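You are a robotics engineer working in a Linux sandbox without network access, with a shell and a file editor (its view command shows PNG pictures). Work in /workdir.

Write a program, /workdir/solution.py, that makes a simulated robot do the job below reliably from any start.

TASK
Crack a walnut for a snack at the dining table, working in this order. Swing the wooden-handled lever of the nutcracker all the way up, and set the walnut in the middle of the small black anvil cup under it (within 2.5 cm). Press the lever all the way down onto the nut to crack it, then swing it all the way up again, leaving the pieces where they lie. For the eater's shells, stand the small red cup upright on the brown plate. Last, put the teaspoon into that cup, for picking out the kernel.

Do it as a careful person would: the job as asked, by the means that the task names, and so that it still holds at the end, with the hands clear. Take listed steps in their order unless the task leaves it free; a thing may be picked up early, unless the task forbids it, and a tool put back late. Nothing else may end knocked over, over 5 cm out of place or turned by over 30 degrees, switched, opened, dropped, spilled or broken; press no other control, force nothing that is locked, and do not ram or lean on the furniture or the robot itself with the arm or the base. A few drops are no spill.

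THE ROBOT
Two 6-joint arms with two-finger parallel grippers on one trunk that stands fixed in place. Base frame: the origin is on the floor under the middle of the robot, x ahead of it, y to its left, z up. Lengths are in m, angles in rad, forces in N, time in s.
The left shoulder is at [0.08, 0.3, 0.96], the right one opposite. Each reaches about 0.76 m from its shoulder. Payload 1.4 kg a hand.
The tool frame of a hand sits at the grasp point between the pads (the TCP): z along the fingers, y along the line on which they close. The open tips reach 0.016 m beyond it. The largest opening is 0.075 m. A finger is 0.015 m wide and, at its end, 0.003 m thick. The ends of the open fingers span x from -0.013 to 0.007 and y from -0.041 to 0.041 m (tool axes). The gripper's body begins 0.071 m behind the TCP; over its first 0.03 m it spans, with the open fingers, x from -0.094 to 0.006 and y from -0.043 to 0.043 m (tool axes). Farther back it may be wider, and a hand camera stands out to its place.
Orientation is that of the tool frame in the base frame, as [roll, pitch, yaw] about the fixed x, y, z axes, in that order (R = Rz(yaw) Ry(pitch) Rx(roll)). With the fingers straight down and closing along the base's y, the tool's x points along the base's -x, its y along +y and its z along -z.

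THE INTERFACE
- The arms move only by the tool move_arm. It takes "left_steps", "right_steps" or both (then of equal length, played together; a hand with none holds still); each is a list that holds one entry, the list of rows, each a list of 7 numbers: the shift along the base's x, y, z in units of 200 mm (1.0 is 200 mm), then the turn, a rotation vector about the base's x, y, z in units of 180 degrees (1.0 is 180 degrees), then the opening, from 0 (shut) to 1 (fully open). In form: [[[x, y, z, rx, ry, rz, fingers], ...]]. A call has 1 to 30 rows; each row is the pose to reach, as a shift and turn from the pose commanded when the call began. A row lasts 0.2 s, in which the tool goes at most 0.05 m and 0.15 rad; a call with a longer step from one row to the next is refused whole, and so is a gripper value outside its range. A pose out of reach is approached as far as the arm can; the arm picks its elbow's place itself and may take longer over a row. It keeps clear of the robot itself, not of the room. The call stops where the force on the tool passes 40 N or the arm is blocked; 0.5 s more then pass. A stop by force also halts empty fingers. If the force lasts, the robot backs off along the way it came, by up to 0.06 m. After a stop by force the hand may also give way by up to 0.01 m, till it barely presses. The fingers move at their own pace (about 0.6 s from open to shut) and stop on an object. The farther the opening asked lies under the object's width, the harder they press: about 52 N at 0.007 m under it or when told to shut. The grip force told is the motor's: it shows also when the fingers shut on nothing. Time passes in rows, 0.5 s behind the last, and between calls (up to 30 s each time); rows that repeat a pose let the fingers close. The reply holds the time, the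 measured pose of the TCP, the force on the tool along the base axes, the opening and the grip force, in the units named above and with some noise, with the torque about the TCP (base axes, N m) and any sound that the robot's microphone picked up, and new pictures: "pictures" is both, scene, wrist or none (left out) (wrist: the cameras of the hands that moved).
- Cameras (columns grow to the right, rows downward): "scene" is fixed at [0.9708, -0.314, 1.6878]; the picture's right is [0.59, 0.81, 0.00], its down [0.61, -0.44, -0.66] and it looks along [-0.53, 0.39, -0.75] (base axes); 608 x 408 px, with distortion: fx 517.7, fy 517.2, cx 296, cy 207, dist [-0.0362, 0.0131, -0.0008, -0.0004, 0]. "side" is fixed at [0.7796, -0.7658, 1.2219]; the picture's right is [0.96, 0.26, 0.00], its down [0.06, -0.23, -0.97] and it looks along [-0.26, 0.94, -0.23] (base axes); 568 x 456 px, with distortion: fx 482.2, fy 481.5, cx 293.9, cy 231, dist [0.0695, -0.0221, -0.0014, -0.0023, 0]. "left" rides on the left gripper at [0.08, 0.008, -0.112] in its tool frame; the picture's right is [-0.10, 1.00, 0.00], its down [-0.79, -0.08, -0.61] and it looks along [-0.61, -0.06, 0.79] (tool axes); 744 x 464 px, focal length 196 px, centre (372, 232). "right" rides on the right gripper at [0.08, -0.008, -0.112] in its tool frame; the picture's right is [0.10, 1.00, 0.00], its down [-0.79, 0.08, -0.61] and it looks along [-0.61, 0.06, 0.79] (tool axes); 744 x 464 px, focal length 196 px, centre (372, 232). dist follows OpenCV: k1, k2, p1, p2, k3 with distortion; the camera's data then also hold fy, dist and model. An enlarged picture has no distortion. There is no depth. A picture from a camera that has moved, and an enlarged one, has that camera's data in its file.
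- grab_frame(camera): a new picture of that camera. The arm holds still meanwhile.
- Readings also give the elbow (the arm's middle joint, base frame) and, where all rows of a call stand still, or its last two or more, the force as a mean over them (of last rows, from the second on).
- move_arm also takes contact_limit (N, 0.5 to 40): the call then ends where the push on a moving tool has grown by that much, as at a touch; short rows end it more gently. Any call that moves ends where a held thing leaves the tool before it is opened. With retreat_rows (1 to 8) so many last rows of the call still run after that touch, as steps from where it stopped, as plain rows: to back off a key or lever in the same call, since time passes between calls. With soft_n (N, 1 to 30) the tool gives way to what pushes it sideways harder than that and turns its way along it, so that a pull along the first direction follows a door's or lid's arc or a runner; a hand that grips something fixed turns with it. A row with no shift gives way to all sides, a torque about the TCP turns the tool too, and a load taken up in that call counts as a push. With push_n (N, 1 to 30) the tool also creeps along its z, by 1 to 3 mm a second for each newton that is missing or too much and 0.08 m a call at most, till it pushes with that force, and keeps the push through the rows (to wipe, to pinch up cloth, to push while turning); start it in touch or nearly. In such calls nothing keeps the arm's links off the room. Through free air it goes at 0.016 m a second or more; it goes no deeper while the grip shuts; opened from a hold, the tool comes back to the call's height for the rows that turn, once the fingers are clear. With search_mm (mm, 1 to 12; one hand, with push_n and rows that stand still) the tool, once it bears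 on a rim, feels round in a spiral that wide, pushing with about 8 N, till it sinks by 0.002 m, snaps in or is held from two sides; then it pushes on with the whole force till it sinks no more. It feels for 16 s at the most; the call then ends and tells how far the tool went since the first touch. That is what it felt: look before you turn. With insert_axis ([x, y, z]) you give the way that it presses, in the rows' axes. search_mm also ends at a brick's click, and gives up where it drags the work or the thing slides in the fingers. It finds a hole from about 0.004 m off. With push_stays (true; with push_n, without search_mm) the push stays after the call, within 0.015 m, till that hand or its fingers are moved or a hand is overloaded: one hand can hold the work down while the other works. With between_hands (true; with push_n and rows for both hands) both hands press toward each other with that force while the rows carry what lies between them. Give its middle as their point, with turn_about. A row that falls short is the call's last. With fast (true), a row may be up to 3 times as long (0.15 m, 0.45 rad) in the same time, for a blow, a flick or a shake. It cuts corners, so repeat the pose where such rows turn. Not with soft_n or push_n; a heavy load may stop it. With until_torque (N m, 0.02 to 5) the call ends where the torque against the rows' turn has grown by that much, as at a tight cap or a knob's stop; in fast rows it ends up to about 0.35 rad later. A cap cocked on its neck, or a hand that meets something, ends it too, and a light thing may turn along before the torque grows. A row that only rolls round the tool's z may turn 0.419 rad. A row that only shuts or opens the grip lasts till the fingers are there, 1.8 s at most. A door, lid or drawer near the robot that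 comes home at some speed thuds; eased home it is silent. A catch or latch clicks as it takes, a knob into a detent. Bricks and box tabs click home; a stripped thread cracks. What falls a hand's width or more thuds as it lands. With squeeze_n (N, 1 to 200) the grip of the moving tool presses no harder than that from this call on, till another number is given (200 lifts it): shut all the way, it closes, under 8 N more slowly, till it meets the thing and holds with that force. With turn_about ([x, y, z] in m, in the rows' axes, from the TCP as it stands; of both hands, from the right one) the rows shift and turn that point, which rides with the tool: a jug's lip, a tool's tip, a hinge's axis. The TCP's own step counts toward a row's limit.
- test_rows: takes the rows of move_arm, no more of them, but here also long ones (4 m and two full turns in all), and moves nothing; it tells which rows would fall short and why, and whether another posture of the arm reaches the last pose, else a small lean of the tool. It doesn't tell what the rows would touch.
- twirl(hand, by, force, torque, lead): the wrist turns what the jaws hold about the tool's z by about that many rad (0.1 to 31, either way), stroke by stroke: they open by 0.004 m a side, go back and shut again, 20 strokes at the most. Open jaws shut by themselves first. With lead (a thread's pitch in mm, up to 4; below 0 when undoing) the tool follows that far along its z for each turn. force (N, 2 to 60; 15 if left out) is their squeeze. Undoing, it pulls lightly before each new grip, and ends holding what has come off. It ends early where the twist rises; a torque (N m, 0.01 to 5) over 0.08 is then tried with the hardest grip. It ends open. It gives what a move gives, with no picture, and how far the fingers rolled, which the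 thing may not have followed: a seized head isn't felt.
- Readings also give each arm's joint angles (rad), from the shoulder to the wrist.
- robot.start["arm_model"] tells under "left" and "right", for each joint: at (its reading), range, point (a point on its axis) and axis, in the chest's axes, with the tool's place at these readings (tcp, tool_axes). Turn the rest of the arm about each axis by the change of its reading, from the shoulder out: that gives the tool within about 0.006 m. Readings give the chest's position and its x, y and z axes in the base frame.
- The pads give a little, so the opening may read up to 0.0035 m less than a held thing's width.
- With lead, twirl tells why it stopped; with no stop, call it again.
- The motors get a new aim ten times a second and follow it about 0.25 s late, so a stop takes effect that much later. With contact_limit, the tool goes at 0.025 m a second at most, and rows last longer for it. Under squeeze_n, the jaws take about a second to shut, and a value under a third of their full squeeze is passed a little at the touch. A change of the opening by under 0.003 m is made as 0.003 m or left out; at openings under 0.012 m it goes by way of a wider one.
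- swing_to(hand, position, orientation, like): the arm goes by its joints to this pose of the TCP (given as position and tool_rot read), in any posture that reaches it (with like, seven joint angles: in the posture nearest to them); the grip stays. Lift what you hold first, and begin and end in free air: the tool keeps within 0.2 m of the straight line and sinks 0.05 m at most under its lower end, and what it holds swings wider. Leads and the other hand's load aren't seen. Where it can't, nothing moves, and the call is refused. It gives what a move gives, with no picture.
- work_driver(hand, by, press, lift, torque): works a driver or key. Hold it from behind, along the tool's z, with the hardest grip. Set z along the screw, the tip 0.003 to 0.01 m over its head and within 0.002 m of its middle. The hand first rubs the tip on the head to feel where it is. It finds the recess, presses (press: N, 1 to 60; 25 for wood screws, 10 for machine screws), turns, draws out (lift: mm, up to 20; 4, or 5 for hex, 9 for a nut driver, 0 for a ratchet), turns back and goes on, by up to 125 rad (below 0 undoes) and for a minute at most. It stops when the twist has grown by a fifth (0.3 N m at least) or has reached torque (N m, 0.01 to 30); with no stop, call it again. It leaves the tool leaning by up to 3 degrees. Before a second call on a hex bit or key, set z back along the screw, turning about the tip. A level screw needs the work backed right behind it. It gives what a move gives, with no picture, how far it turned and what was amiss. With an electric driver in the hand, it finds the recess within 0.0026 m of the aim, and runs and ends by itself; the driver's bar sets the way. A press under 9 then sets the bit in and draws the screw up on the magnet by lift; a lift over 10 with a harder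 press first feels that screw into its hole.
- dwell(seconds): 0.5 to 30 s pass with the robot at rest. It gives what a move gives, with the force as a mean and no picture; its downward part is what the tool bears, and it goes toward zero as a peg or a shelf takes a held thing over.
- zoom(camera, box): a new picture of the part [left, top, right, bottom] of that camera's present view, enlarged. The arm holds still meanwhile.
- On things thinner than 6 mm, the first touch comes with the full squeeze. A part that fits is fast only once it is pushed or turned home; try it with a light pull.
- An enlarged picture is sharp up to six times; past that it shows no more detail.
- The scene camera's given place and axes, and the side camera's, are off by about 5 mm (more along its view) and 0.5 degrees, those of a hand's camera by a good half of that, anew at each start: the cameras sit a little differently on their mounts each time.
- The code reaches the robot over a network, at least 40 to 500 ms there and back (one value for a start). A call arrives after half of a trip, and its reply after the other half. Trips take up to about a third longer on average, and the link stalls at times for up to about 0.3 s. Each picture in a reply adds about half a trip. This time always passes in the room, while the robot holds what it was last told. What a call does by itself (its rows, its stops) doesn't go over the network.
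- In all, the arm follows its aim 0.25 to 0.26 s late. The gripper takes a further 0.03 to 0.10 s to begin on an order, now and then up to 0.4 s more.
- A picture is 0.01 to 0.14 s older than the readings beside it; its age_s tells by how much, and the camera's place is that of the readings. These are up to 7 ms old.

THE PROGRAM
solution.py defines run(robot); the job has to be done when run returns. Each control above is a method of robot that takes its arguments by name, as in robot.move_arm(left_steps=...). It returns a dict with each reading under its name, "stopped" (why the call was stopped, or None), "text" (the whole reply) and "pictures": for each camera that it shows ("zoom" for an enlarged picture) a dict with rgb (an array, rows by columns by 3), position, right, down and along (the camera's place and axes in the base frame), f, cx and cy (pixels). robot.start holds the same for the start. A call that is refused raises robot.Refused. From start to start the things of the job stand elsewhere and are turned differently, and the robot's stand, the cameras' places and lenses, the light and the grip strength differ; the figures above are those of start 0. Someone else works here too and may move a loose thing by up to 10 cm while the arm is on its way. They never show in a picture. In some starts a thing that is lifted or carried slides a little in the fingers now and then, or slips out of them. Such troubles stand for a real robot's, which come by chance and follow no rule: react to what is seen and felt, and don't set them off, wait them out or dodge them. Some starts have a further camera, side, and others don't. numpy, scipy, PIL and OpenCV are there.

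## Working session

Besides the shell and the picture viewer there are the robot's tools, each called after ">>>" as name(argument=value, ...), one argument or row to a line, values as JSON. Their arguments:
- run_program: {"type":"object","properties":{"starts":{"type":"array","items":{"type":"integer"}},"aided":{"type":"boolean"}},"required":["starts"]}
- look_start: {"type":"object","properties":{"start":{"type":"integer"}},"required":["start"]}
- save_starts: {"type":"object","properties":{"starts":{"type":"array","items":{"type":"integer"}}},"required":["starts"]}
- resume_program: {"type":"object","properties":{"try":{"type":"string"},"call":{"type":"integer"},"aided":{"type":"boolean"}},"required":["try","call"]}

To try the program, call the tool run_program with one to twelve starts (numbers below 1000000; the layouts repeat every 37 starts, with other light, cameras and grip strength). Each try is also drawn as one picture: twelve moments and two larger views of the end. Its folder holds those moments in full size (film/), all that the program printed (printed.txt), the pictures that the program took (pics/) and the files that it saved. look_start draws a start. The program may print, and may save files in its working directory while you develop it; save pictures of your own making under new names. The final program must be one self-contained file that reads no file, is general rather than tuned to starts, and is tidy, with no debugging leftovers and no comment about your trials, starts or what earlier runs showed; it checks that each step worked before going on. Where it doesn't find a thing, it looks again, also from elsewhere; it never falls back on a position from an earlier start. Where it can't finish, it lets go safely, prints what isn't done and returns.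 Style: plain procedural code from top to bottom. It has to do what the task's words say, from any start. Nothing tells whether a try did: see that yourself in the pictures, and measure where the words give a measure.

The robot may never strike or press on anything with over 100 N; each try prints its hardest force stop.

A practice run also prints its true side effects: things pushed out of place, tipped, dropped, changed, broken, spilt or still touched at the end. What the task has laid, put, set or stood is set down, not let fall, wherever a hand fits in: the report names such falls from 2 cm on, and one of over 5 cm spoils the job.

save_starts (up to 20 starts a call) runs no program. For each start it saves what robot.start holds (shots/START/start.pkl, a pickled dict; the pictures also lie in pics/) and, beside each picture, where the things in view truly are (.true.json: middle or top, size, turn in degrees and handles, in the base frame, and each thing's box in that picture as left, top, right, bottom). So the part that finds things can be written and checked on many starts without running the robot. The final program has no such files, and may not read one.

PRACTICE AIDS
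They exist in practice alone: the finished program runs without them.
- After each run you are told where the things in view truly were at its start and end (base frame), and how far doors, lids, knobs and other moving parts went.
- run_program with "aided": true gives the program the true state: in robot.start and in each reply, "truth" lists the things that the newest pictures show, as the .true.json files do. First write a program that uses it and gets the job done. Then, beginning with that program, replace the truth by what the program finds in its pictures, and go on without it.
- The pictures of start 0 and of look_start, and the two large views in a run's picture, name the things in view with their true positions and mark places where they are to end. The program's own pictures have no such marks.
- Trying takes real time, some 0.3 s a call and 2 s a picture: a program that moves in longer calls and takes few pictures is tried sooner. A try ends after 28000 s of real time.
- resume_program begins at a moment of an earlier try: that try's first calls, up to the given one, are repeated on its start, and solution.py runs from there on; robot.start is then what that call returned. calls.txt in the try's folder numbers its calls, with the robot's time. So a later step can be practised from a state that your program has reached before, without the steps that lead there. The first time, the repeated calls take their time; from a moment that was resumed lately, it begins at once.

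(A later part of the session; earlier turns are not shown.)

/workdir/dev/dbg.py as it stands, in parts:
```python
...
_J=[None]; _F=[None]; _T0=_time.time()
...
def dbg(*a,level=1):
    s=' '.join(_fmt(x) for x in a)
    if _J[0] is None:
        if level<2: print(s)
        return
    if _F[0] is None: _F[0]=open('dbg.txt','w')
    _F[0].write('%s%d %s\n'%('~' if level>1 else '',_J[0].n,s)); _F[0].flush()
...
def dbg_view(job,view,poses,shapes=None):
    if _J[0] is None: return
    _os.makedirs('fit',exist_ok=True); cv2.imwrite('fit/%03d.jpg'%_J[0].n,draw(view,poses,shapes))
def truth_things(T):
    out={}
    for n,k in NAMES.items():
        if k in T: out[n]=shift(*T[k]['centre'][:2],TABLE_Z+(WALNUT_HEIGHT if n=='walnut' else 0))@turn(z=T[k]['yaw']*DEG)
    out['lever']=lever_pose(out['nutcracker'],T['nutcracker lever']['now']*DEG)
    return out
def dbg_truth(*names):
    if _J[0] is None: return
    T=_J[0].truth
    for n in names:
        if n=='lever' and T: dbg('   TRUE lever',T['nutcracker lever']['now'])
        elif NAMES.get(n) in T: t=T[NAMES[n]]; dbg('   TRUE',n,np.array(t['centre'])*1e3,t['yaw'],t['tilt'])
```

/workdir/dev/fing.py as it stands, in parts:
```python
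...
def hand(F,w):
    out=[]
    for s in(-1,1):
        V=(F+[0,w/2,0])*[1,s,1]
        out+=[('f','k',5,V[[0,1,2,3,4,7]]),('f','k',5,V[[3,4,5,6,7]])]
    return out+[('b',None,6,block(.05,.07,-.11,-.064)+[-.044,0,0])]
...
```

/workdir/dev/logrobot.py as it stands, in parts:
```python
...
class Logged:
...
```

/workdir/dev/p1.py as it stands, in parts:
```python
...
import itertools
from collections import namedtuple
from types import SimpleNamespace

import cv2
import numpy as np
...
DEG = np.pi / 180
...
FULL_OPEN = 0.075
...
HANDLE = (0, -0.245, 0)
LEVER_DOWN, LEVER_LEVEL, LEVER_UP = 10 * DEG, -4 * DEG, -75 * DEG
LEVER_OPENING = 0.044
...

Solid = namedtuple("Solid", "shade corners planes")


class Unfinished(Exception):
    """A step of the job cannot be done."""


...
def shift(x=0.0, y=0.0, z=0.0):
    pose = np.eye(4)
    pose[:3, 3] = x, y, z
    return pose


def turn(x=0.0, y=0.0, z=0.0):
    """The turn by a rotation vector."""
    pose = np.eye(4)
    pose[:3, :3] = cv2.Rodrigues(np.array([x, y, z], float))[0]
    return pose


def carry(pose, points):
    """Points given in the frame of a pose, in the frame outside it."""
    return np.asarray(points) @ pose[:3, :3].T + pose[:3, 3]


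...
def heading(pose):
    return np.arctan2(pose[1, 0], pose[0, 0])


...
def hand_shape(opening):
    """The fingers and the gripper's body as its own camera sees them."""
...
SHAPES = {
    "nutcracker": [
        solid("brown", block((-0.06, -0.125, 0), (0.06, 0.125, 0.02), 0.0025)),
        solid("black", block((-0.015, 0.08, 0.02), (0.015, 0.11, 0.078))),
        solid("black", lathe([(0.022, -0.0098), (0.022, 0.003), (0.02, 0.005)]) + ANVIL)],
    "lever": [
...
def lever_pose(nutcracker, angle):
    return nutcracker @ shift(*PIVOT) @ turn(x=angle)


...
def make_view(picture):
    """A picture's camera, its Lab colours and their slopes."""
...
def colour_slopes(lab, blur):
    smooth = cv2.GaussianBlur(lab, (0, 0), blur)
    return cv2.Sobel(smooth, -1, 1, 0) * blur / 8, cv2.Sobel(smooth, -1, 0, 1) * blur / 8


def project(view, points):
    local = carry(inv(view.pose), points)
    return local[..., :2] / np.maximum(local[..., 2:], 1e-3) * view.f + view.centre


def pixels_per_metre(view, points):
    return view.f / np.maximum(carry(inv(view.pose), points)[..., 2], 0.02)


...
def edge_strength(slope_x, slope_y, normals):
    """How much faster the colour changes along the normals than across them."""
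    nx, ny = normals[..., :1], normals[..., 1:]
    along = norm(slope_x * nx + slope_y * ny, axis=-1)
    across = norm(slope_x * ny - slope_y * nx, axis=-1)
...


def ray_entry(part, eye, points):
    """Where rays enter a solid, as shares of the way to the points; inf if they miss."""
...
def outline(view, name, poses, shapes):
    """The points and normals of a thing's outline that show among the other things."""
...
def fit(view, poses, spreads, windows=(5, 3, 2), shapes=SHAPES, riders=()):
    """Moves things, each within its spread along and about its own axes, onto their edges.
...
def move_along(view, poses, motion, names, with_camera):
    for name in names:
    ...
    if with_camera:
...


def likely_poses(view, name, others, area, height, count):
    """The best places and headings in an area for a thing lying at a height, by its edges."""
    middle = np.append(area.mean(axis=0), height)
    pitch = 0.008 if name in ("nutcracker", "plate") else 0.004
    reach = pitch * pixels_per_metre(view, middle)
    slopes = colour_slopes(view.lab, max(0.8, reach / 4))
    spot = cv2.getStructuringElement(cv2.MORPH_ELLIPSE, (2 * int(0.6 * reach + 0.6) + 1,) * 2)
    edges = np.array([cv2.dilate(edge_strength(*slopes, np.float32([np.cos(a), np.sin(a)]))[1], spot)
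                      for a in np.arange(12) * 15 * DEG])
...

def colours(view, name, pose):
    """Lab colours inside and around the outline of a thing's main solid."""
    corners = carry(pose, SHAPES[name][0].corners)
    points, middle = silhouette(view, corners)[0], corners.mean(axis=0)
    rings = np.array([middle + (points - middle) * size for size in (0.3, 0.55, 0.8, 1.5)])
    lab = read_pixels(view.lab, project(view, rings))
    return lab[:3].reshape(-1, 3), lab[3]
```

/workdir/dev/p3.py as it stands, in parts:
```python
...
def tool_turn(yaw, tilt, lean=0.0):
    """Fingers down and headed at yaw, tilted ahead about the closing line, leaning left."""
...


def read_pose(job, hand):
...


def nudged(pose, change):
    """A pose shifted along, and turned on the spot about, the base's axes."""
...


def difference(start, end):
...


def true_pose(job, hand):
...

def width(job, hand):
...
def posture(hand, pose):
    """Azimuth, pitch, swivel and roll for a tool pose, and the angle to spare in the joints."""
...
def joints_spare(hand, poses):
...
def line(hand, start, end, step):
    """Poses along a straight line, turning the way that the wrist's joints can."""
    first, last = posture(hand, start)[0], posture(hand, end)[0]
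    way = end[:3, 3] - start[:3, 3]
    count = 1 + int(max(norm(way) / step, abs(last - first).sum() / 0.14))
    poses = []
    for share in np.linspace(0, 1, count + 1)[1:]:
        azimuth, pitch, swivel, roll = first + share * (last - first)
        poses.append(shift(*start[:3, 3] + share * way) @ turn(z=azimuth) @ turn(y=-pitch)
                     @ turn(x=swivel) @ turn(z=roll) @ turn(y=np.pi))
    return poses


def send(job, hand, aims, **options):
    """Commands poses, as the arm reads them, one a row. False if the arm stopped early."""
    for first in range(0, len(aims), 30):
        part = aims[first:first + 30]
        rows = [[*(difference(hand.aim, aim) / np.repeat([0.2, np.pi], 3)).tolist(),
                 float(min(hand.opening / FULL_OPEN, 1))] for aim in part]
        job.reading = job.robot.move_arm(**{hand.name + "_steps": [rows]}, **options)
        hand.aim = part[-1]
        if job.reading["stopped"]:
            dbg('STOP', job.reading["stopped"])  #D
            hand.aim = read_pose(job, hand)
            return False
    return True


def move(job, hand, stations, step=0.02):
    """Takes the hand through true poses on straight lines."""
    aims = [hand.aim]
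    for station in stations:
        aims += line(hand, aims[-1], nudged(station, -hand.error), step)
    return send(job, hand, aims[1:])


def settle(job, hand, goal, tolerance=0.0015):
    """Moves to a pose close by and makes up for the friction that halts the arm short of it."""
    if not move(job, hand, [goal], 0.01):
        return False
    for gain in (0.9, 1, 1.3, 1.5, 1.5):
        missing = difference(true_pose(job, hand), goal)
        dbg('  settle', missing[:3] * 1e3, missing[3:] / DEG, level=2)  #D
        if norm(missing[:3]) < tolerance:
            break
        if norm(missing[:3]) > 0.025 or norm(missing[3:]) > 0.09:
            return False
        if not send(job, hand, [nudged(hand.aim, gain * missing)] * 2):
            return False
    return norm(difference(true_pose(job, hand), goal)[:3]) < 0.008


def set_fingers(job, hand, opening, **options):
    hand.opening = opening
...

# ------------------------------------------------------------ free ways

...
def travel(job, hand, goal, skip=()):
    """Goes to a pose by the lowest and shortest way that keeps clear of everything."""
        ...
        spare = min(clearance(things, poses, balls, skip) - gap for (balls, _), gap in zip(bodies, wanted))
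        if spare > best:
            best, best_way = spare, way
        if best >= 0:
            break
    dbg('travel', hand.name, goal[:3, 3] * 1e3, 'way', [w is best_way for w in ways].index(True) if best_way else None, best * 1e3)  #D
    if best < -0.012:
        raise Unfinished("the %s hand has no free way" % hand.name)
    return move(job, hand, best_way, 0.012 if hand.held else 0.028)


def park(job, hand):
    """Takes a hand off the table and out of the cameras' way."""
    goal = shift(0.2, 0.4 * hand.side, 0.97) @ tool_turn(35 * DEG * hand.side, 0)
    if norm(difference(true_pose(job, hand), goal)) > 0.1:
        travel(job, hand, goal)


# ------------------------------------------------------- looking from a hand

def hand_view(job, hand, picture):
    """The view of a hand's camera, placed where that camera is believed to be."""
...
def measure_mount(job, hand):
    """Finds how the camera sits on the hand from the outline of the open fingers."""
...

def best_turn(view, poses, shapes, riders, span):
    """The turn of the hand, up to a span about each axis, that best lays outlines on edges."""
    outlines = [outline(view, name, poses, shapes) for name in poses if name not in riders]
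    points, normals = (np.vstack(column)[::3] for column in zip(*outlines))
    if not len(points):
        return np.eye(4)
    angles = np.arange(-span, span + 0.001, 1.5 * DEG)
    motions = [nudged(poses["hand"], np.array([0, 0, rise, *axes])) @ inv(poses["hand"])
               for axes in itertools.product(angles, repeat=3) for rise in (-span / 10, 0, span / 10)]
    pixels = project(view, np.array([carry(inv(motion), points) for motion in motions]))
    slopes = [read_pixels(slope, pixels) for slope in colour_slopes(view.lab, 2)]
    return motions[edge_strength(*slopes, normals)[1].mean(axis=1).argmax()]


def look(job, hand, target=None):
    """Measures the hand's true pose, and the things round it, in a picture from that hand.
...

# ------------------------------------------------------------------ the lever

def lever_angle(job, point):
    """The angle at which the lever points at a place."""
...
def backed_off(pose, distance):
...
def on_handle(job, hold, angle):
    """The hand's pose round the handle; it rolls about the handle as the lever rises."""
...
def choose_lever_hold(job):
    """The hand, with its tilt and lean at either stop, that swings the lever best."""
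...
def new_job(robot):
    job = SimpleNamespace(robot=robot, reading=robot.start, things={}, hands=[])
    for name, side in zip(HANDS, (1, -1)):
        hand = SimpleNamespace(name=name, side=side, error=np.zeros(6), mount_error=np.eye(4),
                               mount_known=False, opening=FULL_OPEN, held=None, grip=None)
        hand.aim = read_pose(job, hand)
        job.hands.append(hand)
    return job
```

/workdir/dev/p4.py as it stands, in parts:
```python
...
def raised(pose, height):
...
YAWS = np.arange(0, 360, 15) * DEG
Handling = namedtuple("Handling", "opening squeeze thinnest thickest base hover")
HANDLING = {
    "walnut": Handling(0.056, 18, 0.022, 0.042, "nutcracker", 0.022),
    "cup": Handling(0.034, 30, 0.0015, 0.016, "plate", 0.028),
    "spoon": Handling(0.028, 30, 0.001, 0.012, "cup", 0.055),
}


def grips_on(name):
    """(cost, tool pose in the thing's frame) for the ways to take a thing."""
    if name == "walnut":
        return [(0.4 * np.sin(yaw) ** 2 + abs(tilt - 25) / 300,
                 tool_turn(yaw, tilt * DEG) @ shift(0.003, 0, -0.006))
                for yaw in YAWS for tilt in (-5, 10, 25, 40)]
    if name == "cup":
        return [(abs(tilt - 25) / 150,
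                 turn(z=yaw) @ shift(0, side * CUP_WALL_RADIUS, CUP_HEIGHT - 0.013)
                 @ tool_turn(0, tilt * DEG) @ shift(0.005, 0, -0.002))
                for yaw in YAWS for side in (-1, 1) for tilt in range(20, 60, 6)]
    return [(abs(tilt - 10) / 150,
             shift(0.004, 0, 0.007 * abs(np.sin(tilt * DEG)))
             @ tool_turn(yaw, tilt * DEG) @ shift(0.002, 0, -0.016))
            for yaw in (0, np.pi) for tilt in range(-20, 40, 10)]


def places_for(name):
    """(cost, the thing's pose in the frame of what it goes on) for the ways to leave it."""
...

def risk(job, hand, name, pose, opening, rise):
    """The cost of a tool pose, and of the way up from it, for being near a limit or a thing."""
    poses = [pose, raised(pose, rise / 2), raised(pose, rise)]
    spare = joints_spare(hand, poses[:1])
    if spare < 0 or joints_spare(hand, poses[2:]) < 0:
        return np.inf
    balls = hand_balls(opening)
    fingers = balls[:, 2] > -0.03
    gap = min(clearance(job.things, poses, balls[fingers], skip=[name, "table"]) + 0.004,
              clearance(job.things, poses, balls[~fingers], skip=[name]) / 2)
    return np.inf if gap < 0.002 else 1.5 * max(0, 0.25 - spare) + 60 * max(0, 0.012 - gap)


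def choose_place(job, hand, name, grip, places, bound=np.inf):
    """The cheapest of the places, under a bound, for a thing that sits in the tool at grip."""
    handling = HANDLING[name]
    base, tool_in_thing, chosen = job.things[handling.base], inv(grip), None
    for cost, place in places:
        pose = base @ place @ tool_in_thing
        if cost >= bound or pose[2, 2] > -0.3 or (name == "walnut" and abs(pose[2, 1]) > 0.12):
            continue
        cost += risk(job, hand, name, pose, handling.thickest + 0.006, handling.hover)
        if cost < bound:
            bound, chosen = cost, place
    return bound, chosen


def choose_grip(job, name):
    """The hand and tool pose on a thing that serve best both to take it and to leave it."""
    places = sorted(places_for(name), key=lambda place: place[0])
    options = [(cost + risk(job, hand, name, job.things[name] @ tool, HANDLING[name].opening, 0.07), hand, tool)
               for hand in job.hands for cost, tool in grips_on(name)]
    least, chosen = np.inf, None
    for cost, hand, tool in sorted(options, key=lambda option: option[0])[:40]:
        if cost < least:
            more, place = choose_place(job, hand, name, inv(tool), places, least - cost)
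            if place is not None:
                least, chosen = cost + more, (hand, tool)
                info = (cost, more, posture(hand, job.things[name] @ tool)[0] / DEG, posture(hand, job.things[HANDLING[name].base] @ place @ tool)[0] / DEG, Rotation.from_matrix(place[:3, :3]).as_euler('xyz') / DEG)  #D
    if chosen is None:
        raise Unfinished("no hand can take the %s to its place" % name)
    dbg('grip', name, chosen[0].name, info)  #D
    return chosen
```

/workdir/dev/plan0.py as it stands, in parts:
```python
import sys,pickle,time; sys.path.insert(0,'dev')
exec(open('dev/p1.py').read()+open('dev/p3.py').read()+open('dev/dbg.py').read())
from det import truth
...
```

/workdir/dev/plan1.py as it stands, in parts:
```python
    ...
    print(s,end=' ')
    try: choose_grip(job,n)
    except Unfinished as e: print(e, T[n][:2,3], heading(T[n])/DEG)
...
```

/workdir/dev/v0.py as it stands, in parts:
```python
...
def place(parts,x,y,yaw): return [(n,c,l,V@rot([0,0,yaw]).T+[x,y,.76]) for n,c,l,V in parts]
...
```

View /workdir/start0/pics/000_scene.png

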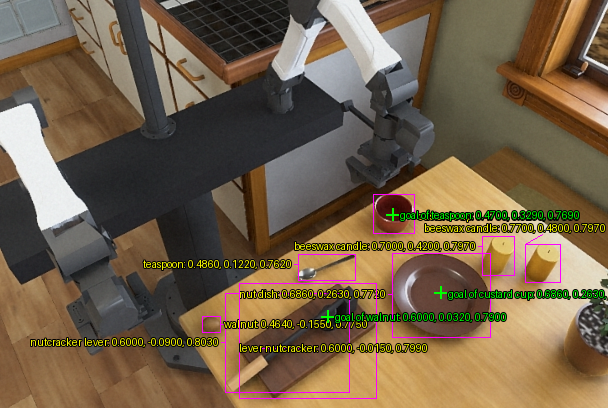

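```bash
cd /workdir && cat runs/006_start1/dbg.txt; ls runs/006_start1; cat shots/0/pics/000_scene.true.json | head -c 3500; cat dev/mont.py
```

```text
0 travel left [200.0 400.0 970.0] way 0 25
1 travel right [200.0 -400.0 970.0] way 0 25
2 lever hold right ((0,35,0,90),0.288,0.01)
2 travel right [548.4 -224.1 864.1] way 0 25
4 mount right [-3.5 2.4 1.9] han:(0.832,153)
5 look right [-1.1 1.6 -4.4] [-1.2 2.2 3.4] nut:(0.907,160) lev:(0.878,184)
~6   settle [2.3 2.1 -2.3] [-0.1 -0.1 -0.1]
~7   settle [0.7 -0.4 0.9] [-0.1 -0.3 -0.1]
8 look right [-4.9 2.5 -1.5] [-1.5 3.1 3.2] nut:(0.923,148) lev:(0.761,173)
~9   settle [2.3 1.4 -2.3] [0.1 -0.3 0.1]
~10   settle [0.1 0.8 -2.6] [0.0 0.1 0.0]
~11   settle [-1.2 0.8 -2.3] [-0.1 0.1 0.1]
~12   settle [-2.4 0.3 -2.3] [-0.2 0.5 0.0]
~13   settle [-2.8 -0.2 -2.2] [-0.1 0.7 -0.1]
15 look right [-1.1 -0.5 -6.2] [-1.6 2.8 3.4] nut:(0.924,131) lev:(0.849,159)
16 10.6
17 aim 0 hand 1.67 x,r 3.47 249 true 0.9 (4.4,-1.1,-3.6) 0.0208 [-3.5 3.6 7.3 -0.2 0.5 0.7]
18 aim -10 hand -8.24 x,r 3.07 250 true -8.5 (7.6,0.6,-2) 0.0208 [-2.4 5.6 6.1 -0.4 -0.1 1.5]
19 aim -25 hand -22.3 x,r 3.37 251 true -21.8 (3.8,0.6,-0.8) 0.0211 [-0.2 9.2 7.0 -1.8 -0.6 2.9]
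20 aim -40 hand -38.7 x,r 7.87 253 true -37.9 (1.3,-2.1,-2.3) 0.0208 [-2.0 8.6 -1.5 -2.7 0.9 2.8]
21 aim -55 hand -54.9 x,r 7.67 254 true -54.2 (-4.9,-2.8,-2.5) 0.0205 [0.9 4.9 -7.2 -3.0 1.5 1.7]
22 aim -70 hand -70.8 x,r 8.67 255 true -70.8 (-9.2,-6.3,-0.3) 0.0205 [2.5 0.0 -10.4 -2.5 1.2 0.4]
23 aim -76 hand -75.5 x,r 10.5 255 true -75 (-7.2,-5.6,-1.6) 0.0205 [1.5 4.3 -8.7 -3.5 1.1 0.7]
24 aim -80 hand -76.8 x,r 14 255 true -75 (-2.5,-3.6,-1) 0.0218 [-2.0 15.5 -6.7 -4.7 0.9 2.9]
25 aim -84 hand -81 x,r 13.5 256 true -75 (-5.8,-6.5,-1.3) 0.0218 [-1.5 14.2 -8.8 -5.2 1.2 2.9]
26 aim -75 hand -75 x,r 12.8 255 true -75 (0.3,3.5,1.6) 0.0202 [-0.8 2.6 -9.6 -3.0 1.6 2.3]
28 look right [5.4 0.9 -14.5] [-5.9 1.6 3.0] lev:(0.926,171)
30 look right [8.7 -0.7 -14.5] [-6.0 0.3 -0.1] lev:(0.903,171)
32    TRUE lever -75
calls.txt
dbg.txt
film
film.png
fit
log.pkl
pics
printed.txt
solution.py
{"time_s": 0.0, "things": [{"name": "nutcracker lever", "centre": [0.6, -0.09, 0.803], "handles": [[0.6, -0.156, 0.792]], "moves": "turns", "axis": [1.0, 0.0, 0.0], "pivot": [0.6, 0.08, 0.834], "now": 10.0, "shut_open": [-75.0, 10.0], "box": [225, 293, 349, 392]}, {"name": "walnut", "centre": [0.464, -0.155, 0.775], "size": [0.038, 0.032, 0.031], "yaw": 51.0, "tilt": 14, "foot_top_z": [0.754, 0.796], "box": [202, 316, 220, 332]}, {"name": "nutcracker anvil", "top": [0.6, 0.032, 0.79], "size": [0.04, 0.04], "yaw": 90.0}, {"name": "custard cup", "centre": [0.47, 0.329, 0.783], "size": [0.09, 0.09, 0.045], "yaw": 138.0, "tilt": 0, "foot_top_z": [0.76, 0.805], "box": [373, 194, 414, 233]}, {"name": "nut dish", "centre": [0.686, 0.263, 0.772], "size": [0.2, 0.2, 0.024], "yaw": -2.0, "tilt": 0, "foot_top_z": [0.76, 0.784], "box": [392, 253, 490, 337]}, {"name": "teaspoon", "centre": [0.486, 0.122, 0.762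], "size": [0.14, 0.028, 0.007], "yaw": -100.0, "tilt": 2, "foot_top_z": [0.756, 0.768], "box": [298, 254, 355, 280]}, {"name": "beeswax candle", "centre": [0.7, 0.42, 0.797], "size": [0.048, 0.048, 0.075], "yaw": 90.0, "tilt": 0, "foot_top_z": [0.76, 0.835], "box": [482, 236, 514, 275]}, {"name": "lever nutcracker", "centre": [0.6, -0.015, 0.799], "size": [0.12, 0.25, 0.078], "yaw": 0.0, "tilt": 0, "foot_top_z": [0.76, 0.838], "box": [239, 283, 376, 398]}, {"name": "beeswax candle", "centre": [0.77, 0.48, 0.797], "size": [0.048, 0.048, 0.075], "yaw": 90.0, "tilt": 0, "foot_top_z": [0.76, 0.835], "box": [525, 244, 560, 282]}]}import sys,cv2,numpy as np
def mont(files,out,cols=3,scale=1.0,label=True):
    ims=[]
    for f in files:
        im=cv2.imread(f) if isinstance(f,str) else f.copy()
        if im is None: continue
        if scale!=1: im=cv2.resize(im,None,fx=scale,fy=scale,interpolation=cv2.INTER_AREA if scale<1 else cv2.INTER_CUBIC)
        if label and isinstance(f,str): cv2.putText(im,f[-40:],(3,14),0,0.45,(0,255,255),1)
        ims.append(im)
    h=max(i.shape[0] for i in ims);w=max(i.shape[1] for i in ims)
    rows=(len(ims)+cols-1)//cols
    M=np.zeros((rows*h,cols*w,3),np.uint8)
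    for k,i in enumerate(ims):
        M[k//cols*h:k//cols*h+i.shape[0],k%cols*w:k%cols*w+i.shape[1]]=i
    cv2.imwrite(out,M)
if __name__=='__main__':
    mont(sys.argv[4:],sys.argv[1],int(sys.argv[2]),float(sys.argv[3]))
```

```bash
cd /workdir && python3 - <<'EOF'
import re
p=open('dev/p1.py').read()
a=p.index('def likely_poses'); b=p.index('def colours')
p=p[:a]+'''def edge_maps(view, reach):
    """For twelve directions, how clear an edge lies within reach of each pixel."""
    slopes = colour_slopes(view.lab, max(0.8, reach / 3))
    spot = cv2.getStructuringElement(cv2.MORPH_ELLIPSE, (2 * int(reach + 0.6) + 1,) * 2)
    edges = np.array([cv2.dilate(edge_strength(*slopes, np.float32([np.cos(a), np.sin(a)]))[1], spot)
                      for a in np.arange(12) * 15 * DEG])
    edges[:, [0, -1]] = edges[:, :, [0, -1]] = 0
    return edges


def edge_scores(view, edges, points, normals, motions):
    """How well an outline lies on edges after each of many motions."""
    few = np.linspace(0, len(points) - 1, 64).astype(int)
    lanes = np.round(np.arctan2(normals[few, 1], normals[few, 0]) / (15 * DEG)).astype(int) % 12
    pixels = project(view, points[few] @ motions[:, :3, :3].transpose(0, 2, 1) + motions[:, None, :3, 3])
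    pixels = np.clip(pixels + 0.5, 0, view.size - 1).astype(int)
    return edges[lanes, pixels[..., 1], pixels[..., 0]].mean(axis=1)


def align(view, poses, mover, spread, shapes=SHAPES, riders=()):
    """Fits one thing that may be far off, from the best of many first guesses within its spread."""
    with_camera = mover in riders[:1]
    watched = [name for name in poses if name not in riders] if with_camera else [mover]
    points, normals = map(np.vstack, zip(*[outline(view, name, poses, shapes) for name in watched]))
    if not len(points):
        return
    draws = np.random.default_rng(0).normal(size=(15000, 6)) * np.sign(spread)
    draws[0] = 0
    motions = np.tile(np.eye(4), (len(draws), 1, 1))
    motions[:, :3, 3] = (draws * spread)[:, :3]
    motions[:, :3, :3] = Rotation.from_rotvec((draws * spread)[:, 3:]).as_matrix()
    motions = poses[mover] @ motions @ inv(poses[mover])
    scores = edge_scores(view, edge_maps(view, 3), points, normals, motions)
    trials = []
    for index in [0, *np.argsort(-scores)[:6]]:
        trial_view, trial = copy(view), dict(poses)
        motion = inv(motions[index]) if with_camera else motions[index]
        move_along(trial_view, trial, motion, riders if with_camera else [mover], with_camera)
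        support = fit(trial_view, trial, {mover: spread}, (7, 4, 3, 2), shapes, riders)
        shares, counts = np.transpose([support[name] for name in watched])
        merit = shares @ counts / max(counts.sum(), 0.8 * len(points)) - 0.01 * norm(draws[index])
        trials.append((merit, trial_view.pose, trial))
    _, view.pose, best = max(trials, key=first)
    poses.update(best)


def likely_poses(view, name, others, area, height, count):
    """The best places and headings in an area for a thing lying at a height, by its edges."""
    middle = np.append(area.mean(axis=0), height)
    pitch = 0.008 if name in ("nutcracker", "plate") else 0.004
    edges = edge_maps(view, 0.6 * pitch * pixels_per_metre(view, middle))
    grid = np.mgrid[area[0, 0]:area[1, 0]:pitch, area[0, 1]:area[1, 1]:pitch].reshape(2, -1).T
    grid = np.column_stack([grid, np.full(len(grid), height)])
    pixels = project(view, grid)
    free = np.all((pixels > 0) & (pixels < view.size), axis=1)
    for owner, pose in others.items():
        for part in SHAPES[owner]:
            free &= ray_entry(part, carry(inv(pose), view.pose[:3, 3]), carry(inv(pose), grid)) > 1
    motions, found = np.tile(np.eye(4), (free.sum(), 1, 1)), []
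    motions[:, :3, 3] = grid[free] - middle
    yaw_step = {"nutcracker": 5, "spoon": 5, "walnut": 45}.get(name, 360)
    for yaw in np.arange(0, 360, yaw_step) * DEG:
        pose = shift(*middle) @ turn(z=yaw)
        points, normals = outline(view, name, {name: pose}, SHAPES)
        if len(points):
            scores = edge_scores(view, edges, points, normals, motions)
            found += [(scores[i], motions[i] @ pose) for i in np.argsort(-scores)[:60]]
    kept = []
    for _, pose in sorted(found, key=first, reverse=True):
        if len(kept) < count and not any(
                norm(pose[:3, 3] - other[:3, 3]) < 0.02
                and (yaw_step > 5 or pose[:3, 0] @ other[:3, 0] > 0) for other in kept):
            kept.append(pose)
    return kept


'''+p[b:]
p=p.replace('from collections import namedtuple\n','from collections import namedtuple\nfrom copy import copy\nfrom operator import itemgetter\n')
p=p.replace('''class Unfinished(Exception):
    """A step of the job cannot be done."""
''','''class Setback(Exception):
    """Something did not go as planned."""
''')
p=p.replace('Solid = namedtuple("Solid", "shade corners planes")\n','Solid = namedtuple("Solid", "shade corners planes")\nfirst = itemgetter(0)\n')
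open('dev/p1.py','w').write(p)

p=open('dev/p3.py').read()
p=p.replace('Unfinished','Setback')
p=p.replace('''    first, last = posture(hand, start)[0], posture(hand, end)[0]
    way = end[:3, 3] - start[:3, 3]
    count = 1 + int(max(norm(way) / step, abs(last - first).sum() / 0.14))''','''    before, after = posture(hand, start)[0], posture(hand, end)[0]
    way = end[:3, 3] - start[:3, 3]
    count = 1 + int(max(norm(way) / step, abs(after - before).sum() / 0.14))''').replace('first + share * (last - first)','before + share * (after - before)')
a=p.index('def send'); b=p.index('# ------------------------------------------------------------ free ways')
p=p[:a]+'''def send(job, hand, aims, **options):
    """Commands poses, as the arm reads them, one a row."""
    for index in range(0, len(aims), 30):
        part = aims[index:index + 30]
        rows = [[*(difference(hand.aim, aim) / np.repeat([0.2, np.pi], 3)).tolist(),
                 float(min(hand.opening / FULL_OPEN, 1))] for aim in part]
        job.reading = job.robot.move_arm(**{hand.name + "_steps": [rows]}, **options)
        stopped = job.reading["stopped"]
        hand.aim = read_pose(job, hand) if stopped else part[-1]
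        dbg_reply(job, hand)  #D
        if hand.held:
            job.things[hand.held] = true_pose(job, hand) @ hand.grip
            if width(job, hand) < HANDLING[hand.held].thinnest:
                stopped, hand.held = "the %s slipped out" % hand.held, None
        if stopped:
            raise Setback(stopped)


def move(job, hand, stations, step=0.01):
    """Takes the hand through true poses on straight lines."""
    aims = [hand.aim]
    for station in stations:
        aims += line(hand, aims[-1], nudged(station, -hand.error), step)
    send(job, hand, aims[1:])


def settle(job, hand, goal, tolerance=0.0015):
    """Moves to a pose close by and makes up for the friction that halts the arm short of it."""
    move(job, hand, [goal])
    for gain in (0.9, 1, 1.3, 1.5, 1.5):
        missing = difference(true_pose(job, hand), goal)
        dbg('  settle', missing[:3] * 1e3, missing[3:] / DEG, level=2)  #D
        if not tolerance < norm(missing[:3]) < 0.025 or norm(missing[3:]) > 0.09:
            break
        send(job, hand, [nudged(hand.aim, gain * missing)] * 2)
    dbg('  settled', difference(true_pose(job, hand), goal)[:3] * 1e3, job.reading[hand.name + '_wrist_force'])  #D
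    if norm(difference(true_pose(job, hand), goal)[:3]) > 0.009:
        raise Setback("the %s hand met something on its way" % hand.name)


def set_fingers(job, hand, opening, squeeze=200):
    hand.opening = opening
    send(job, hand, [hand.aim] * 3, squeeze_n=squeeze)
    dbg('fingers', opening, width(job, hand) * 1e3, job.reading[hand.name + '_finger_force'])  #D


'''+p[b:]
p=p.replace('    return move(job, hand, best_way, 0.012 if hand.held else 0.028)','    move(job, hand, best_way, 0.012 if hand.held else 0.028)')
a=p.index('def park'); b=p.index('# ------------------------------------------------------- looking from a hand')
p=p[:a]+'''def park(job, hand):
    """Takes a hand out of the cameras' way; with a load, back over the place that this came from."""
    goal = shift(0.2, 0.4 * hand.side, 0.97) @ tool_turn(35 * DEG * hand.side, 0)
    if hand.held:
        goal = raised(hand.taken_from @ inv(hand.grip), 0.03)
    if norm(difference(true_pose(job, hand), goal)) > 0.1:
        travel(job, hand, goal)


'''+p[b:]
a=p.index('def best_turn'); b=p.index('# ------------------------------------------------------------------ the lever')
p=p[:a]+'''def look(job, hand, target):
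    """Measures the hand's true pose, its load and the things round it in a picture from that hand."""
    if not hand.mount_known and width(job, hand) > 0.07:
        measure_mount(job, hand)
    view = hand_view(job, hand, job.robot.grab_frame(camera=hand.name)["pictures"][hand.name])
    poses = {**job.things, "hand": true_pose(job, hand)}
    shapes = {**SHAPES, "hand": hand_shape(width(job, hand))}
    riders = ["hand", hand.held] if hand.held else ["hand"]
    dbg_state(job, hand, view, poses, target)  #D
    doubt = np.repeat([0.006, 1.5 * DEG] if hand.error.any() else [0.013, 3 * DEG], 3)
    if hand.held:
        align(view, poses, hand.held, np.repeat([0.004, 6 * DEG], 3), shapes, riders)
    align(view, poses, "hand", doubt, shapes, riders)
    spreads = {name: [0.004, 0.004, 0, 0, 0, 20 * DEG] for name in job.things if name != "nutcracker"}
    spreads.update(hand=doubt, lever=[0, 0, 0, 2 * DEG, 0, 0])
    if hand.held:
        spreads[hand.held] = np.repeat([0.003, 5 * DEG], 3)
    if target not in ("nutcracker", "lever"):
        align(view, poses, target, np.multiply(spreads[target], 2), shapes, riders)
    support = fit(view, poses, spreads, (5, 3, 2, 2), shapes, riders)
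    error = difference(read_pose(job, hand), poses["hand"])
    dbg('look', hand.name, error[:3] * 1e3, error[3:] / DEG, support)  #D
    dbg_view(job, view, poses, shapes)  #D
    seen = [name for name in job.things if support[name][0] > 0.42 and support[name][1] > 12]
    if target not in seen:
        raise Setback("the %s is not where it was seen before" % target)
    hand.error = error
    job.things.update({name: poses[name] for name in seen})
    if hand.held in seen:
        dbg('  regrip', difference(hand.grip, inv(poses["hand"]) @ poses[hand.held]) * np.repeat([1e3, 1 / DEG], 3))  #D
        hand.grip = inv(poses["hand"]) @ poses[hand.held]


'''+p[b:]
p=p.replace('key=lambda option: option[0]','key=first').replace('held=None, grip=None)','held=None, grip=None, taken_from=None)')
open('dev/p3.py','w').write(p)

p=open('dev/p4.py').read()
p=p.replace('Unfinished','Setback').replace('key=lambda option: option[0]','key=first').replace('key=lambda place: place[0]','key=first')
p=p.replace('def risk(job, hand, name, pose, opening, rise):','def risk(job, hand, name, pose, opening, rise, hollow=None):').replace('skip=[name, "table"]) + 0.004','skip=[name, "table", hollow]) + 0.004')
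p=p.replace('handling.thickest + 0.006, handling.hover)','handling.thickest + 0.006, handling.hover, "plate")')
p=p.replace('''    spare = joints_spare(hand, poses[:1])
    if spare < 0 or''','''    (_, _, swivel, roll), spare = posture(hand, nudged(pose, -hand.error))
    if spare < 0 or''').replace('''    return np.inf if gap < 0.002 else 1.5 * max(0, 0.25 - spare) + 60 * max(0, 0.012 - gap)''','''    if gap < 0.002:
        return np.inf
    return 1.5 * max(0, 0.25 - spare) + 60 * max(0, 0.012 - gap) + 0.05 * (swivel ** 2 + roll ** 2)''')
p=p.replace('sorted(options, key=first)[:40]','sorted(options, key=first)')
open('dev/p4.py','w').write(p)
EOF
cat >> dev/dbg.py <<'EOF'
import pickle as _pk, re as _re
def dbg_reply(job,hand):
    r=job.reading
    if r['stopped']: dbg('STOP',r['stopped'])
    extra=[l for l in r['text'].split('\n') if _re.search('sound|heard|thud|crack|click|short|reach',l)]
    if extra: dbg('TEXT',extra)
def dbg_state(job,hand,view,poses,target):
    if _J[0] is None: return
    with open('looks.pkl','ab') as f: _pk.dump(dict(n=_J[0].n,hand=dict(vars(hand)),things=dict(job.things),target=target,reading={k:v for k,v in job.reading.items() if k!='pictures'},truth=dict(_J[0].truth)),f)
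EOF
export OMP_NUM_THREADS=1 OPENBLAS_NUM_THREADS=1; python3 dev/plan1.py cup 1
```

```text
0 grip cup left (0.0872,0.00117,[-3.0 37.8 3.7 4.7],[-6.3 37.7 -5.4 -6.9],[0.0 0.0 120.0])
1 grip cup left (0.127,0.00711,[-6.8 43.9 4.0 4.2],[-6.5 41.9 14.7 15.8],[0.0 0.0 135.0])
2 grip cup left (0.0473,0.00078,[5.6 31.8 3.4 5.4],[-7.2 31.8 3.8 6.1],[0.0 0.0 -135.0])
3 grip cup left (0.0472,0.000188,[-1.1 31.9 -3.1 -5.0],[-3.5 32.0 1.9 3.0],[0.0 0.0 135.0])
4 grip cup left (0.0503,2.19e-06,[-18.3 31.1 8.1 13.1],[-15.4 32.0 0.2 0.3],[0.0 0.0 -120.0])
5 grip cup left (0.0868,0.000156,[-0.7 38.0 -2.0 -2.6],[-11.8 38.0 -2.0 -2.5],[0.0 0.0 120.0])
6 grip cup left (0.00667,1.79e-06,[5.9 26.0 0.0 0.1],[-0.3 26.0 0.2 0.3],[0.0 0.0 150.0])
7 grip cup left (0.00731,0.00495,[25.5 25.9 -2.9 -5.9],[18.0 24.9 -7.8 -16.3],[0.0 0.0 120.0])
8 grip cup left (0.0468,0.00432,[-4.5 32.0 -1.3 -2.1],[-1.8 30.9 8.8 14.4],[0.0 0.0 15.0])
9 grip cup left (0.00727,0.0395,[9.7 25.9 2.8 5.7],[-6.1 21.5 15.0 33.2],[0.0 0.0 -120.0])
10 grip cup left (0.00687,0.00532,[-12.6 26.0 1.6 3.3],[-11.4 24.8 -8.1 -16.9],[0.0 0.0 75.0])
11 grip cup left (0.0473,0.00643,[7.4 31.8 -3.4 -5.5],[-5.5 30.3 10.7 17.5],[0.0 0.0 -135.0])
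12 grip cup left (0.0868,0.00588,[-13.9 38.0 -1.9 -2.4],[-10.4 36.4 -11.9 -15.6],[0.0 0.0 180.0])
13 grip cup left (0.0535,0.00462,[-5.1 30.7 9.5 15.5],[-12.6 30.8 -9.1 -14.9],[0.0 0.0 60.0])
14 grip cup left (0.0619,0.000783,[-21.3 28.1 16.0 27.3],[-7.2 31.8 3.8 6.1],[0.0 0.0 180.0])
15 grip cup left (0.127,0.000195,[-16.0 44.0 -1.4 -1.5],[-11.4 43.9 -2.5 -2.6],[0.0 0.0 -15.0])
16 grip cup left (0.0869,0.0004,[6.2 37.9 -2.6 -3.3],[-5.1 37.9 3.2 4.0],[0.0 0.0 180.0])
17 grip cup left (0.137,0.000821,[6.7 43.6 -6.7 -7.0],[-7.3 43.8 5.1 5.3],[0.0 0.0 -15.0])
18 grip cup left (0.0868,9.05e-05,[-6.0 38.0 -1.9 -2.4],[-2.4 38.0 1.5 1.9],[0.0 0.0 -165.0])
19 grip cup left (0.0472,0.00078,[-3.2 31.9 -3.0 -4.9],[-7.2 31.8 3.8 6.1],[0.0 0.0 -150.0])
20 grip cup left (0.143,0.0856,[-12.6 39.1 22.0 24.7],[-10.9 42.4 -13.2 -14.0],[0.0 0.0 -90.0])
21 grip cup left (0.0467,0.000257,[-5.9 32.0 -1.1 -1.8],[-4.1 31.9 2.2 3.5],[0.0 0.0 -30.0])
22 grip cup left (0.00725,1.72e-05,[-17.2 25.9 2.7 5.6],[-16.1 26.0 0.5 1.0],[0.0 0.0 -60.0])
23 grip cup left (0.0472,0.006,[-14.0 31.9 3.2 5.1],[-10.2 30.5 -10.3 -17.0],[0.0 0.0 90.0])
24 grip cup left (0.0471,6.25e-06,[-12.1 31.9 2.7 4.3],[-14.4 32.0 -0.3 -0.5],[0.0 0.0 30.0])
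25 grip cup left (0.0113,0.000623,[-2.9 26.0 0.8 1.7],[-8.6 25.9 -2.8 -5.8],[0.0 0.0 -135.0])
26 grip cup left (0.0867,0.0309,[15.6 38.0 -0.4 -0.5],[-2.8 36.6 10.9 14.2],[0.0 0.0 135.0])
27 grip cup left (0.00667,0.0201,[-5.6 26.0 0.3 0.5],[-12.1 22.3 -13.8 -30.2],[0.0 0.0 -60.0])
28 grip cup left (0.127,3.73e-05,[5.6 43.9 3.0 3.2],[1.6 44.0 -1.1 -1.1],[0.0 0.0 -135.0])
29 grip cup left (0.127,0.000874,[2.4 44.0 0.4 0.4],[-7.6 43.7 5.3 5.5],[0.0 0.0 150.0])
30 grip cup left (0.0471,0.00078,[8.8 31.9 2.8 4.5],[-7.2 31.8 3.8 6.1],[0.0 0.0 -30.0])
31 grip cup left (0.0469,0.000473,[7.7 31.9 -2.0 -3.1],[-5.6 31.9 2.9 4.7],[0.0 0.0 75.0])
32 grip cup left (0.128,6.86e-05,[-13.6 43.7 6.0 6.2],[-12.9 44.0 -1.5 -1.5],[0.0 0.0 30.0])
33 grip cup left (0.142,0.086,[-7.6 39.4 21.4 23.9],[-10.2 42.3 -13.6 -14.5],[0.0 0.0 60.0])
34 grip cup left (0.0468,0.000301,[-16.0 32.0 1.6 2.5],[-10.6 31.9 -2.4 -3.8],[0.0 0.0 -150.0])
35 grip cup left (0.127,1.62e-07,[1.0 43.8 -4.9 -5.0],[-0.1 44.0 0.1 0.1],[0.0 0.0 135.0])
36 grip cup left (0.0867,0.0264,[-12.2 38.0 1.3 1.7],[-11.1 36.5 -11.5 -15.1],[0.0 0.0 -105.0])
0.233642578125
```

```bash
cd /workdir && cat > dev/p5.py <<'EOF'


# ------------------------------------------------------------------ the steps

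def call_up(job, hand):
    """Leaves the table to one hand."""
    for other in job.hands:
        if other is not hand:
            park(job, other)


def take(job, name):
    """Picks a thing up and gives the hand that holds it."""
    handling = HANDLING[name]
    hand, tool = choose_grip(job, name, job.hands)
    call_up(job, hand)
    hand.opening = FULL_OPEN
    travel(job, hand, raised(job.things[name] @ tool, 0.075))
    look(job, hand, name)
    hand, tool = choose_grip(job, name, [hand])
    hand.opening = handling.opening
    travel(job, hand, raised(job.things[name] @ tool, handling.approach))
    look(job, hand, name)
    goal = job.things[name] @ tool
    settle(job, hand, raised(goal, handling.approach - 0.008), 0.003)
    dbg_truth(name); dbg('   EST', name, job.things[name][:3, 3] * 1e3, heading(job.things[name]) / DEG)  #D
    try:
        settle(job, hand, raised(goal, -handling.bear_down))
        dbg_pic(job, hand)  #D
        set_fingers(job, hand, 0, handling.squeeze)
        if not handling.thinnest < width(job, hand) < handling.thickest:
            set_fingers(job, hand, handling.opening)
            raise Setback("the fingers missed the %s" % name)
        hand.held, hand.taken_from = name, job.things[name]
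        hand.grip = inv(true_pose(job, hand)) @ job.things[name]
        dbg_pic(job, hand); dbg_truth(name)  #D
    finally:
        move(job, hand, [raised(goal, handling.lift if hand.held else 0.06)])
    return hand


def put(job, hand):
    """Sets the thing that a hand holds down in its place."""
    name = hand.held
    handling = HANDLING[name]

    def over_place(height):
        _, place = choose_place(job, hand, name, hand.grip, sorted(places_for(name), key=first))
        if place is None:
            raise Setback("the %s cannot be brought to its place in this grip" % name)
        dbg('  place', _, Rotation.from_matrix(place[:3, :3]).as_euler('xyz') / DEG, posture(hand, job.things[handling.base] @ place @ inv(hand.grip))[0] / DEG)  #D
        return raised(job.things[handling.base] @ place @ inv(hand.grip), height)

    for height in (handling.hover + 0.015, handling.hover):
        travel(job, hand, over_place(height))
        look(job, hand, handling.base)
        dbg_truth(name); dbg('   EST', name, job.things[name][:3, 3] * 1e3)  #D
    set_down(job, hand, over_place(0))


def set_down(job, hand, goal):
    """Lowers a hand to a pose, lets go of its load and draws back."""
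    name = hand.held  #D
    handling = HANDLING[hand.held]
    settle(job, hand, raised(goal, 0.012), 0.003)
    settle(job, hand, goal)
    dbg_pic(job, hand); dbg_truth(name); dbg('   EST', name, job.things[name][:3, 3] * 1e3)  #D
    hand.held = None
    set_fingers(job, hand, width(job, hand) + handling.release)
    dbg_pic(job, hand); dbg_truth(name)  #D
    move(job, hand, [raised(goal, 0.01), raised(backed_off(goal, 0.04), 0.025)])


def lead_lever(job, hand, hold, angles):
    """Leads the gripped handle through angles and gives the angle that it has got to."""
    poses = [raised(on_handle(job, hold, min(angle, LEVER_DOWN)), HANDLE[1] * max(0, angle - LEVER_DOWN))
             for angle in angles]
    move(job, hand, poses, 0.02)
    reached = lever_angle(job, true_pose(job, hand)[:3, 3])
    job.things["lever"] = lever_pose(job.things["nutcracker"], np.clip(reached, LEVER_UP, LEVER_DOWN))
    dbg('lever aim', angles[-1] / DEG, 'at', reached / DEG, job.reading[hand.name + '_wrist_force'], width(job, hand) * 1e3, carry(inv(job.things["lever"]), true_pose(job, hand)[:3, 3]) * 1e3)  #D
    return reached


def work_lever(job, crack):
    """Takes the lever's handle, presses it down if there is a nut to crack, and swings it up."""
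    hand, hold = choose_lever_hold(job)
    call_up(job, hand)
    hand.opening = FULL_OPEN
    for distance in (0.09, 0.045):
        angle = lever_angle(job, carry(job.things["lever"], HANDLE))
        travel(job, hand, backed_off(on_handle(job, hold, angle), distance))
        look(job, hand, "lever")
        hand.opening = LEVER_OPENING
    angle = lever_angle(job, carry(job.things["lever"], HANDLE))
    try:
        settle(job, hand, backed_off(on_handle(job, hold, angle), 0.035), 0.003)
        settle(job, hand, on_handle(job, hold, angle), 0.003)
        set_fingers(job, hand, 0.019)
        if crack:
            lead_lever(job, hand, hold, np.linspace(angle, LEVER_LEVEL - 8 * DEG, 20))
            look(job, hand, "nutcracker")
            dbg_truth('lever', 'walnut')  #D
            for aim in np.arange(-4, 45, 3) * DEG:
                angle = lead_lever(job, hand, hold, np.linspace(aim - 2 * DEG, aim, 3))
                job.robot.grab_frame(camera=hand.name); dbg_truth('lever', 'walnut', 'nutcracker')  #D
                if angle > LEVER_DOWN - 0.5 * DEG and aim > 20 * DEG:
                    break
            dbg_pic(job, hand)  #D
            lead_lever(job, hand, hold, np.linspace(aim, LEVER_DOWN, 6))
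        lead_lever(job, hand, hold, np.linspace(angle, LEVER_UP - 2 * DEG, 28))
        lead_lever(job, hand, hold, [LEVER_UP])
    finally:
        set_fingers(job, hand, LEVER_OPENING + 0.006)
        move(job, hand, [backed_off(true_pose(job, hand), 0.07)])


def run(robot):
    robot = Logged(robot); _J[0] = robot  #D
    job = new_job(robot)
    for hand in job.hands:
        park(job, hand)
    survey(job)
    work_lever(job, False)
    put(job, take(job, "walnut"))
    work_lever(job, True)
    del job.things["walnut"]
    put(job, take(job, "cup"))
    put(job, take(job, "spoon"))
    for hand in job.hands:
        park(job, hand)
EOF
cat > dev/p2t.py <<'EOF'

def survey(job):
    job.robot.grab_frame(camera='scene')
    job.things=truth_things(job.robot.truth)
EOF
cat >> dev/dbg.py <<'EOF'
PICS=True
def dbg_pic(job,hand):
    if _J[0] is None or not PICS: return
    c='side' if 'side' in job.robot.start['pictures'] else 'scene'
    v=make_view(job.robot.start['pictures'][c]); p=true_pose(job,hand)[:3,3]; u=project(v,p); r=0.11*pixels_per_metre(v,p)
    lo,hi=np.clip(u-r,0,v.size),np.clip(u+r,0,v.size)
    if min(hi-lo)>20:
        im=job.robot.zoom(camera=c,box=[int(a) for a in (*lo,*hi)])['pictures']['zoom']['rgb']
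        _os.makedirs('near',exist_ok=True); cv2.imwrite('near/%03d.jpg'%_J[0].n,im[...,::-1])
EOF
python3 - <<'EOF'
p=open('/workdir/dev/p4.py').read()
a=p.index('Handling = namedtuple'); b=p.index('def grips_on')
p=p[:a]+'''HANDLING = {
    "walnut": SimpleNamespace(opening=0.056, approach=0.042, bear_down=0, squeeze=18, thinnest=0.022,
                              thickest=0.042, lift=0.025, base="nutcracker", hover=0.022, release=0.016),
    "cup": SimpleNamespace(opening=0.034, approach=0.045, bear_down=0, squeeze=30, thinnest=0.0015,
                           thickest=0.016, lift=0.03, base="plate", hover=0.028, release=0.02),
    "spoon": SimpleNamespace(opening=0.028, approach=0.025, bear_down=0.003, squeeze=30, thinnest=0.001,
                             thickest=0.012, lift=0.03, base="cup", hover=0.05, release=0.016),
}


'''+p[b:]
p=p.replace('def choose_grip(job, name):','def choose_grip(job, name, hands):').replace('for hand in job.hands for cost','for hand in hands for cost')
open('/workdir/dev/p4.py','w').write(p)
EOF
sed -i 's/choose_grip(job,n)/choose_grip(job,n,job.hands)/; s/Unfinished/Setback/' dev/plan1.py
cd dev && cat p1.py p3.py p4.py p2t.py p5.py dbg.py > ../solution.py && cd .. && python3 -c "import solution"
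```

```text
(no output)
```

>>> run_program(
  starts=[1,0],
  aided=true,
)

```text
start 1: the program crashed; ended at 121 s after 79 calls; force stops 0; side effects: none; picture: runs/007_start1/film.png
truly, at the start (base frame, m): nutcracker lever middle [0.6, -0.14, 0.803], turned to 10.0 degrees (shut -75.0, open 10.0); walnut middle [0.504, -0.076, 0.775], turned 144.0 degrees; nutcracker anvil top [0.6, -0.018, 0.79], turned 90.0 degrees; custard cup middle [0.496, 0.214, 0.783], turned 119.0 degrees; nut dish middle [0.707, 0.219, 0.772], turned -83.0 degrees; teaspoon middle [0.454, 0.028, 0.762], turned -127.0 degrees; beeswax candle middle [0.7, 0.37, 0.797], turned 90.0 degrees; lever nutcracker middle [0.6, -0.065, 0.799], turned 0.0 degrees; beeswax candle middle [0.77, 0.43, 0.797], turned 90.0 degrees
truly, at the end (base frame, m): nutcracker lever middle [0.606, -0.151, 0.821], turned to 4.0 degrees (shut -75.0, open 10.0); walnut middle [0.602, -0.022, 0.805], turned 179.0 degrees; nutcracker anvil top [0.605, -0.027, 0.79], turned 91.0 degrees; custard cup middle [0.496, 0.214, 0.783], turned 119.0 degrees; nut dish middle [0.707, 0.219, 0.772], turned -83.0 degrees; teaspoon middle [0.454, 0.028, 0.762], turned -127.0 degrees; lever nutcracker middle [0.605, -0.074, 0.799], turned 1.0 degrees; wooden spoon middle [-0.135, 0.7, 0.918], turned 90.0 degrees
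truly, parts that move: nutcracker lever turns from -75 (shut) to 10 (open) degrees: 10 at the start, -75 to 10 on the way, 4 at the end
Traceback (most recent call last):
  File "solution.py", line 890, in run
    work_lever(job, True)
    ~~~~~~~~~~^^^^^^^^^^^
  File "solution.py", line 869, in work_lever
    angle = lead_lever(job, hand, hold, np.linspace(aim - 2 * DEG, aim, 3))
  File "solution.py", line 842, in lead_lever
    move(job, hand, poses, 0.02)
    ~~~~^^^^^^^^^^^^^^^^^^^^^^^^
  File "solution.py", line 459, in move
    send(job, hand, aims[1:])
    ~~~~^^^^^^^^^^^^^^^^^^^^^
  File "solution.py", line 451, in send
    raise Setback(stopped)
<run_path>.Setback: stopped in row 1 (right hand): the held thing left the tool; the commanded pose is now the measured one

start 0: the program crashed; ended at 123 s after 81 calls; force stops 0; side effects: none; picture: runs/007_start0/film.png
truly, at the start (base frame, m): nutcracker lever middle [0.6, -0.09, 0.803], turned to 10.0 degrees (shut -75.0, open 10.0); walnut middle [0.464, -0.155, 0.775], turned 51.0 degrees; nutcracker anvil top [0.6, 0.032, 0.79], turned 90.0 degrees; custard cup middle [0.47, 0.329, 0.783], turned 138.0 degrees; nut dish middle [0.686, 0.263, 0.772], turned -2.0 degrees; teaspoon middle [0.486, 0.122, 0.762], turned -100.0 degrees; beeswax candle middle [0.7, 0.42, 0.797], turned 90.0 degrees; lever nutcracker middle [0.6, -0.015, 0.799], turned 0.0 degrees; beeswax candle middle [0.77, 0.48, 0.797], turned 90.0 degrees
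truly, at the end (base frame, m): nutcracker lever middle [0.595, -0.089, 0.816], turned to 5.9 degrees (shut -75.0, open 10.0); walnut middle [0.603, 0.041, 0.807], turned 49.0 degrees; nutcracker anvil top [0.606, 0.034, 0.79], turned 85.0 degrees; custard cup middle [0.47, 0.329, 0.783], turned 138.0 degrees; nut dish middle [0.686, 0.263, 0.772], turned -2.0 degrees; teaspoon middle [0.486, 0.122, 0.762], turned -100.0 degrees; lever nutcracker middle [0.602, -0.013, 0.799], turned -5.0 degrees
truly, parts that move: nutcracker lever turns from -75 (shut) to 10 (open) degrees: 10 at the start, -75 to 10 on the way, 5.9 at the end
Traceback (most recent call last):
  File "solution.py", line 890, in run
    work_lever(job, True)
    ~~~~~~~~~~^^^^^^^^^^^
  File "solution.py", line 874, in work_lever
    lead_lever(job, hand, hold, np.linspace(aim, LEVER_DOWN, 6))
    ~~~~~~~~~~^^^^^^^^^^^^^^^^^^^^^^^^^^^^^^^^^^^^^^^^^^^^^^^^^^
  File "solution.py", line 842, in lead_lever
    move(job, hand, poses, 0.02)
    ~~~~^^^^^^^^^^^^^^^^^^^^^^^^
  File "solution.py", line 459, in move
    send(job, hand, aims[1:])
    ~~~~^^^^^^^^^^^^^^^^^^^^^
  File "solution.py", line 451, in send
    raise Setback(stopped)
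<run_path>.Setback: stopped in row 6 (right hand): the held thing left the tool; the commanded pose is now the measured one
```

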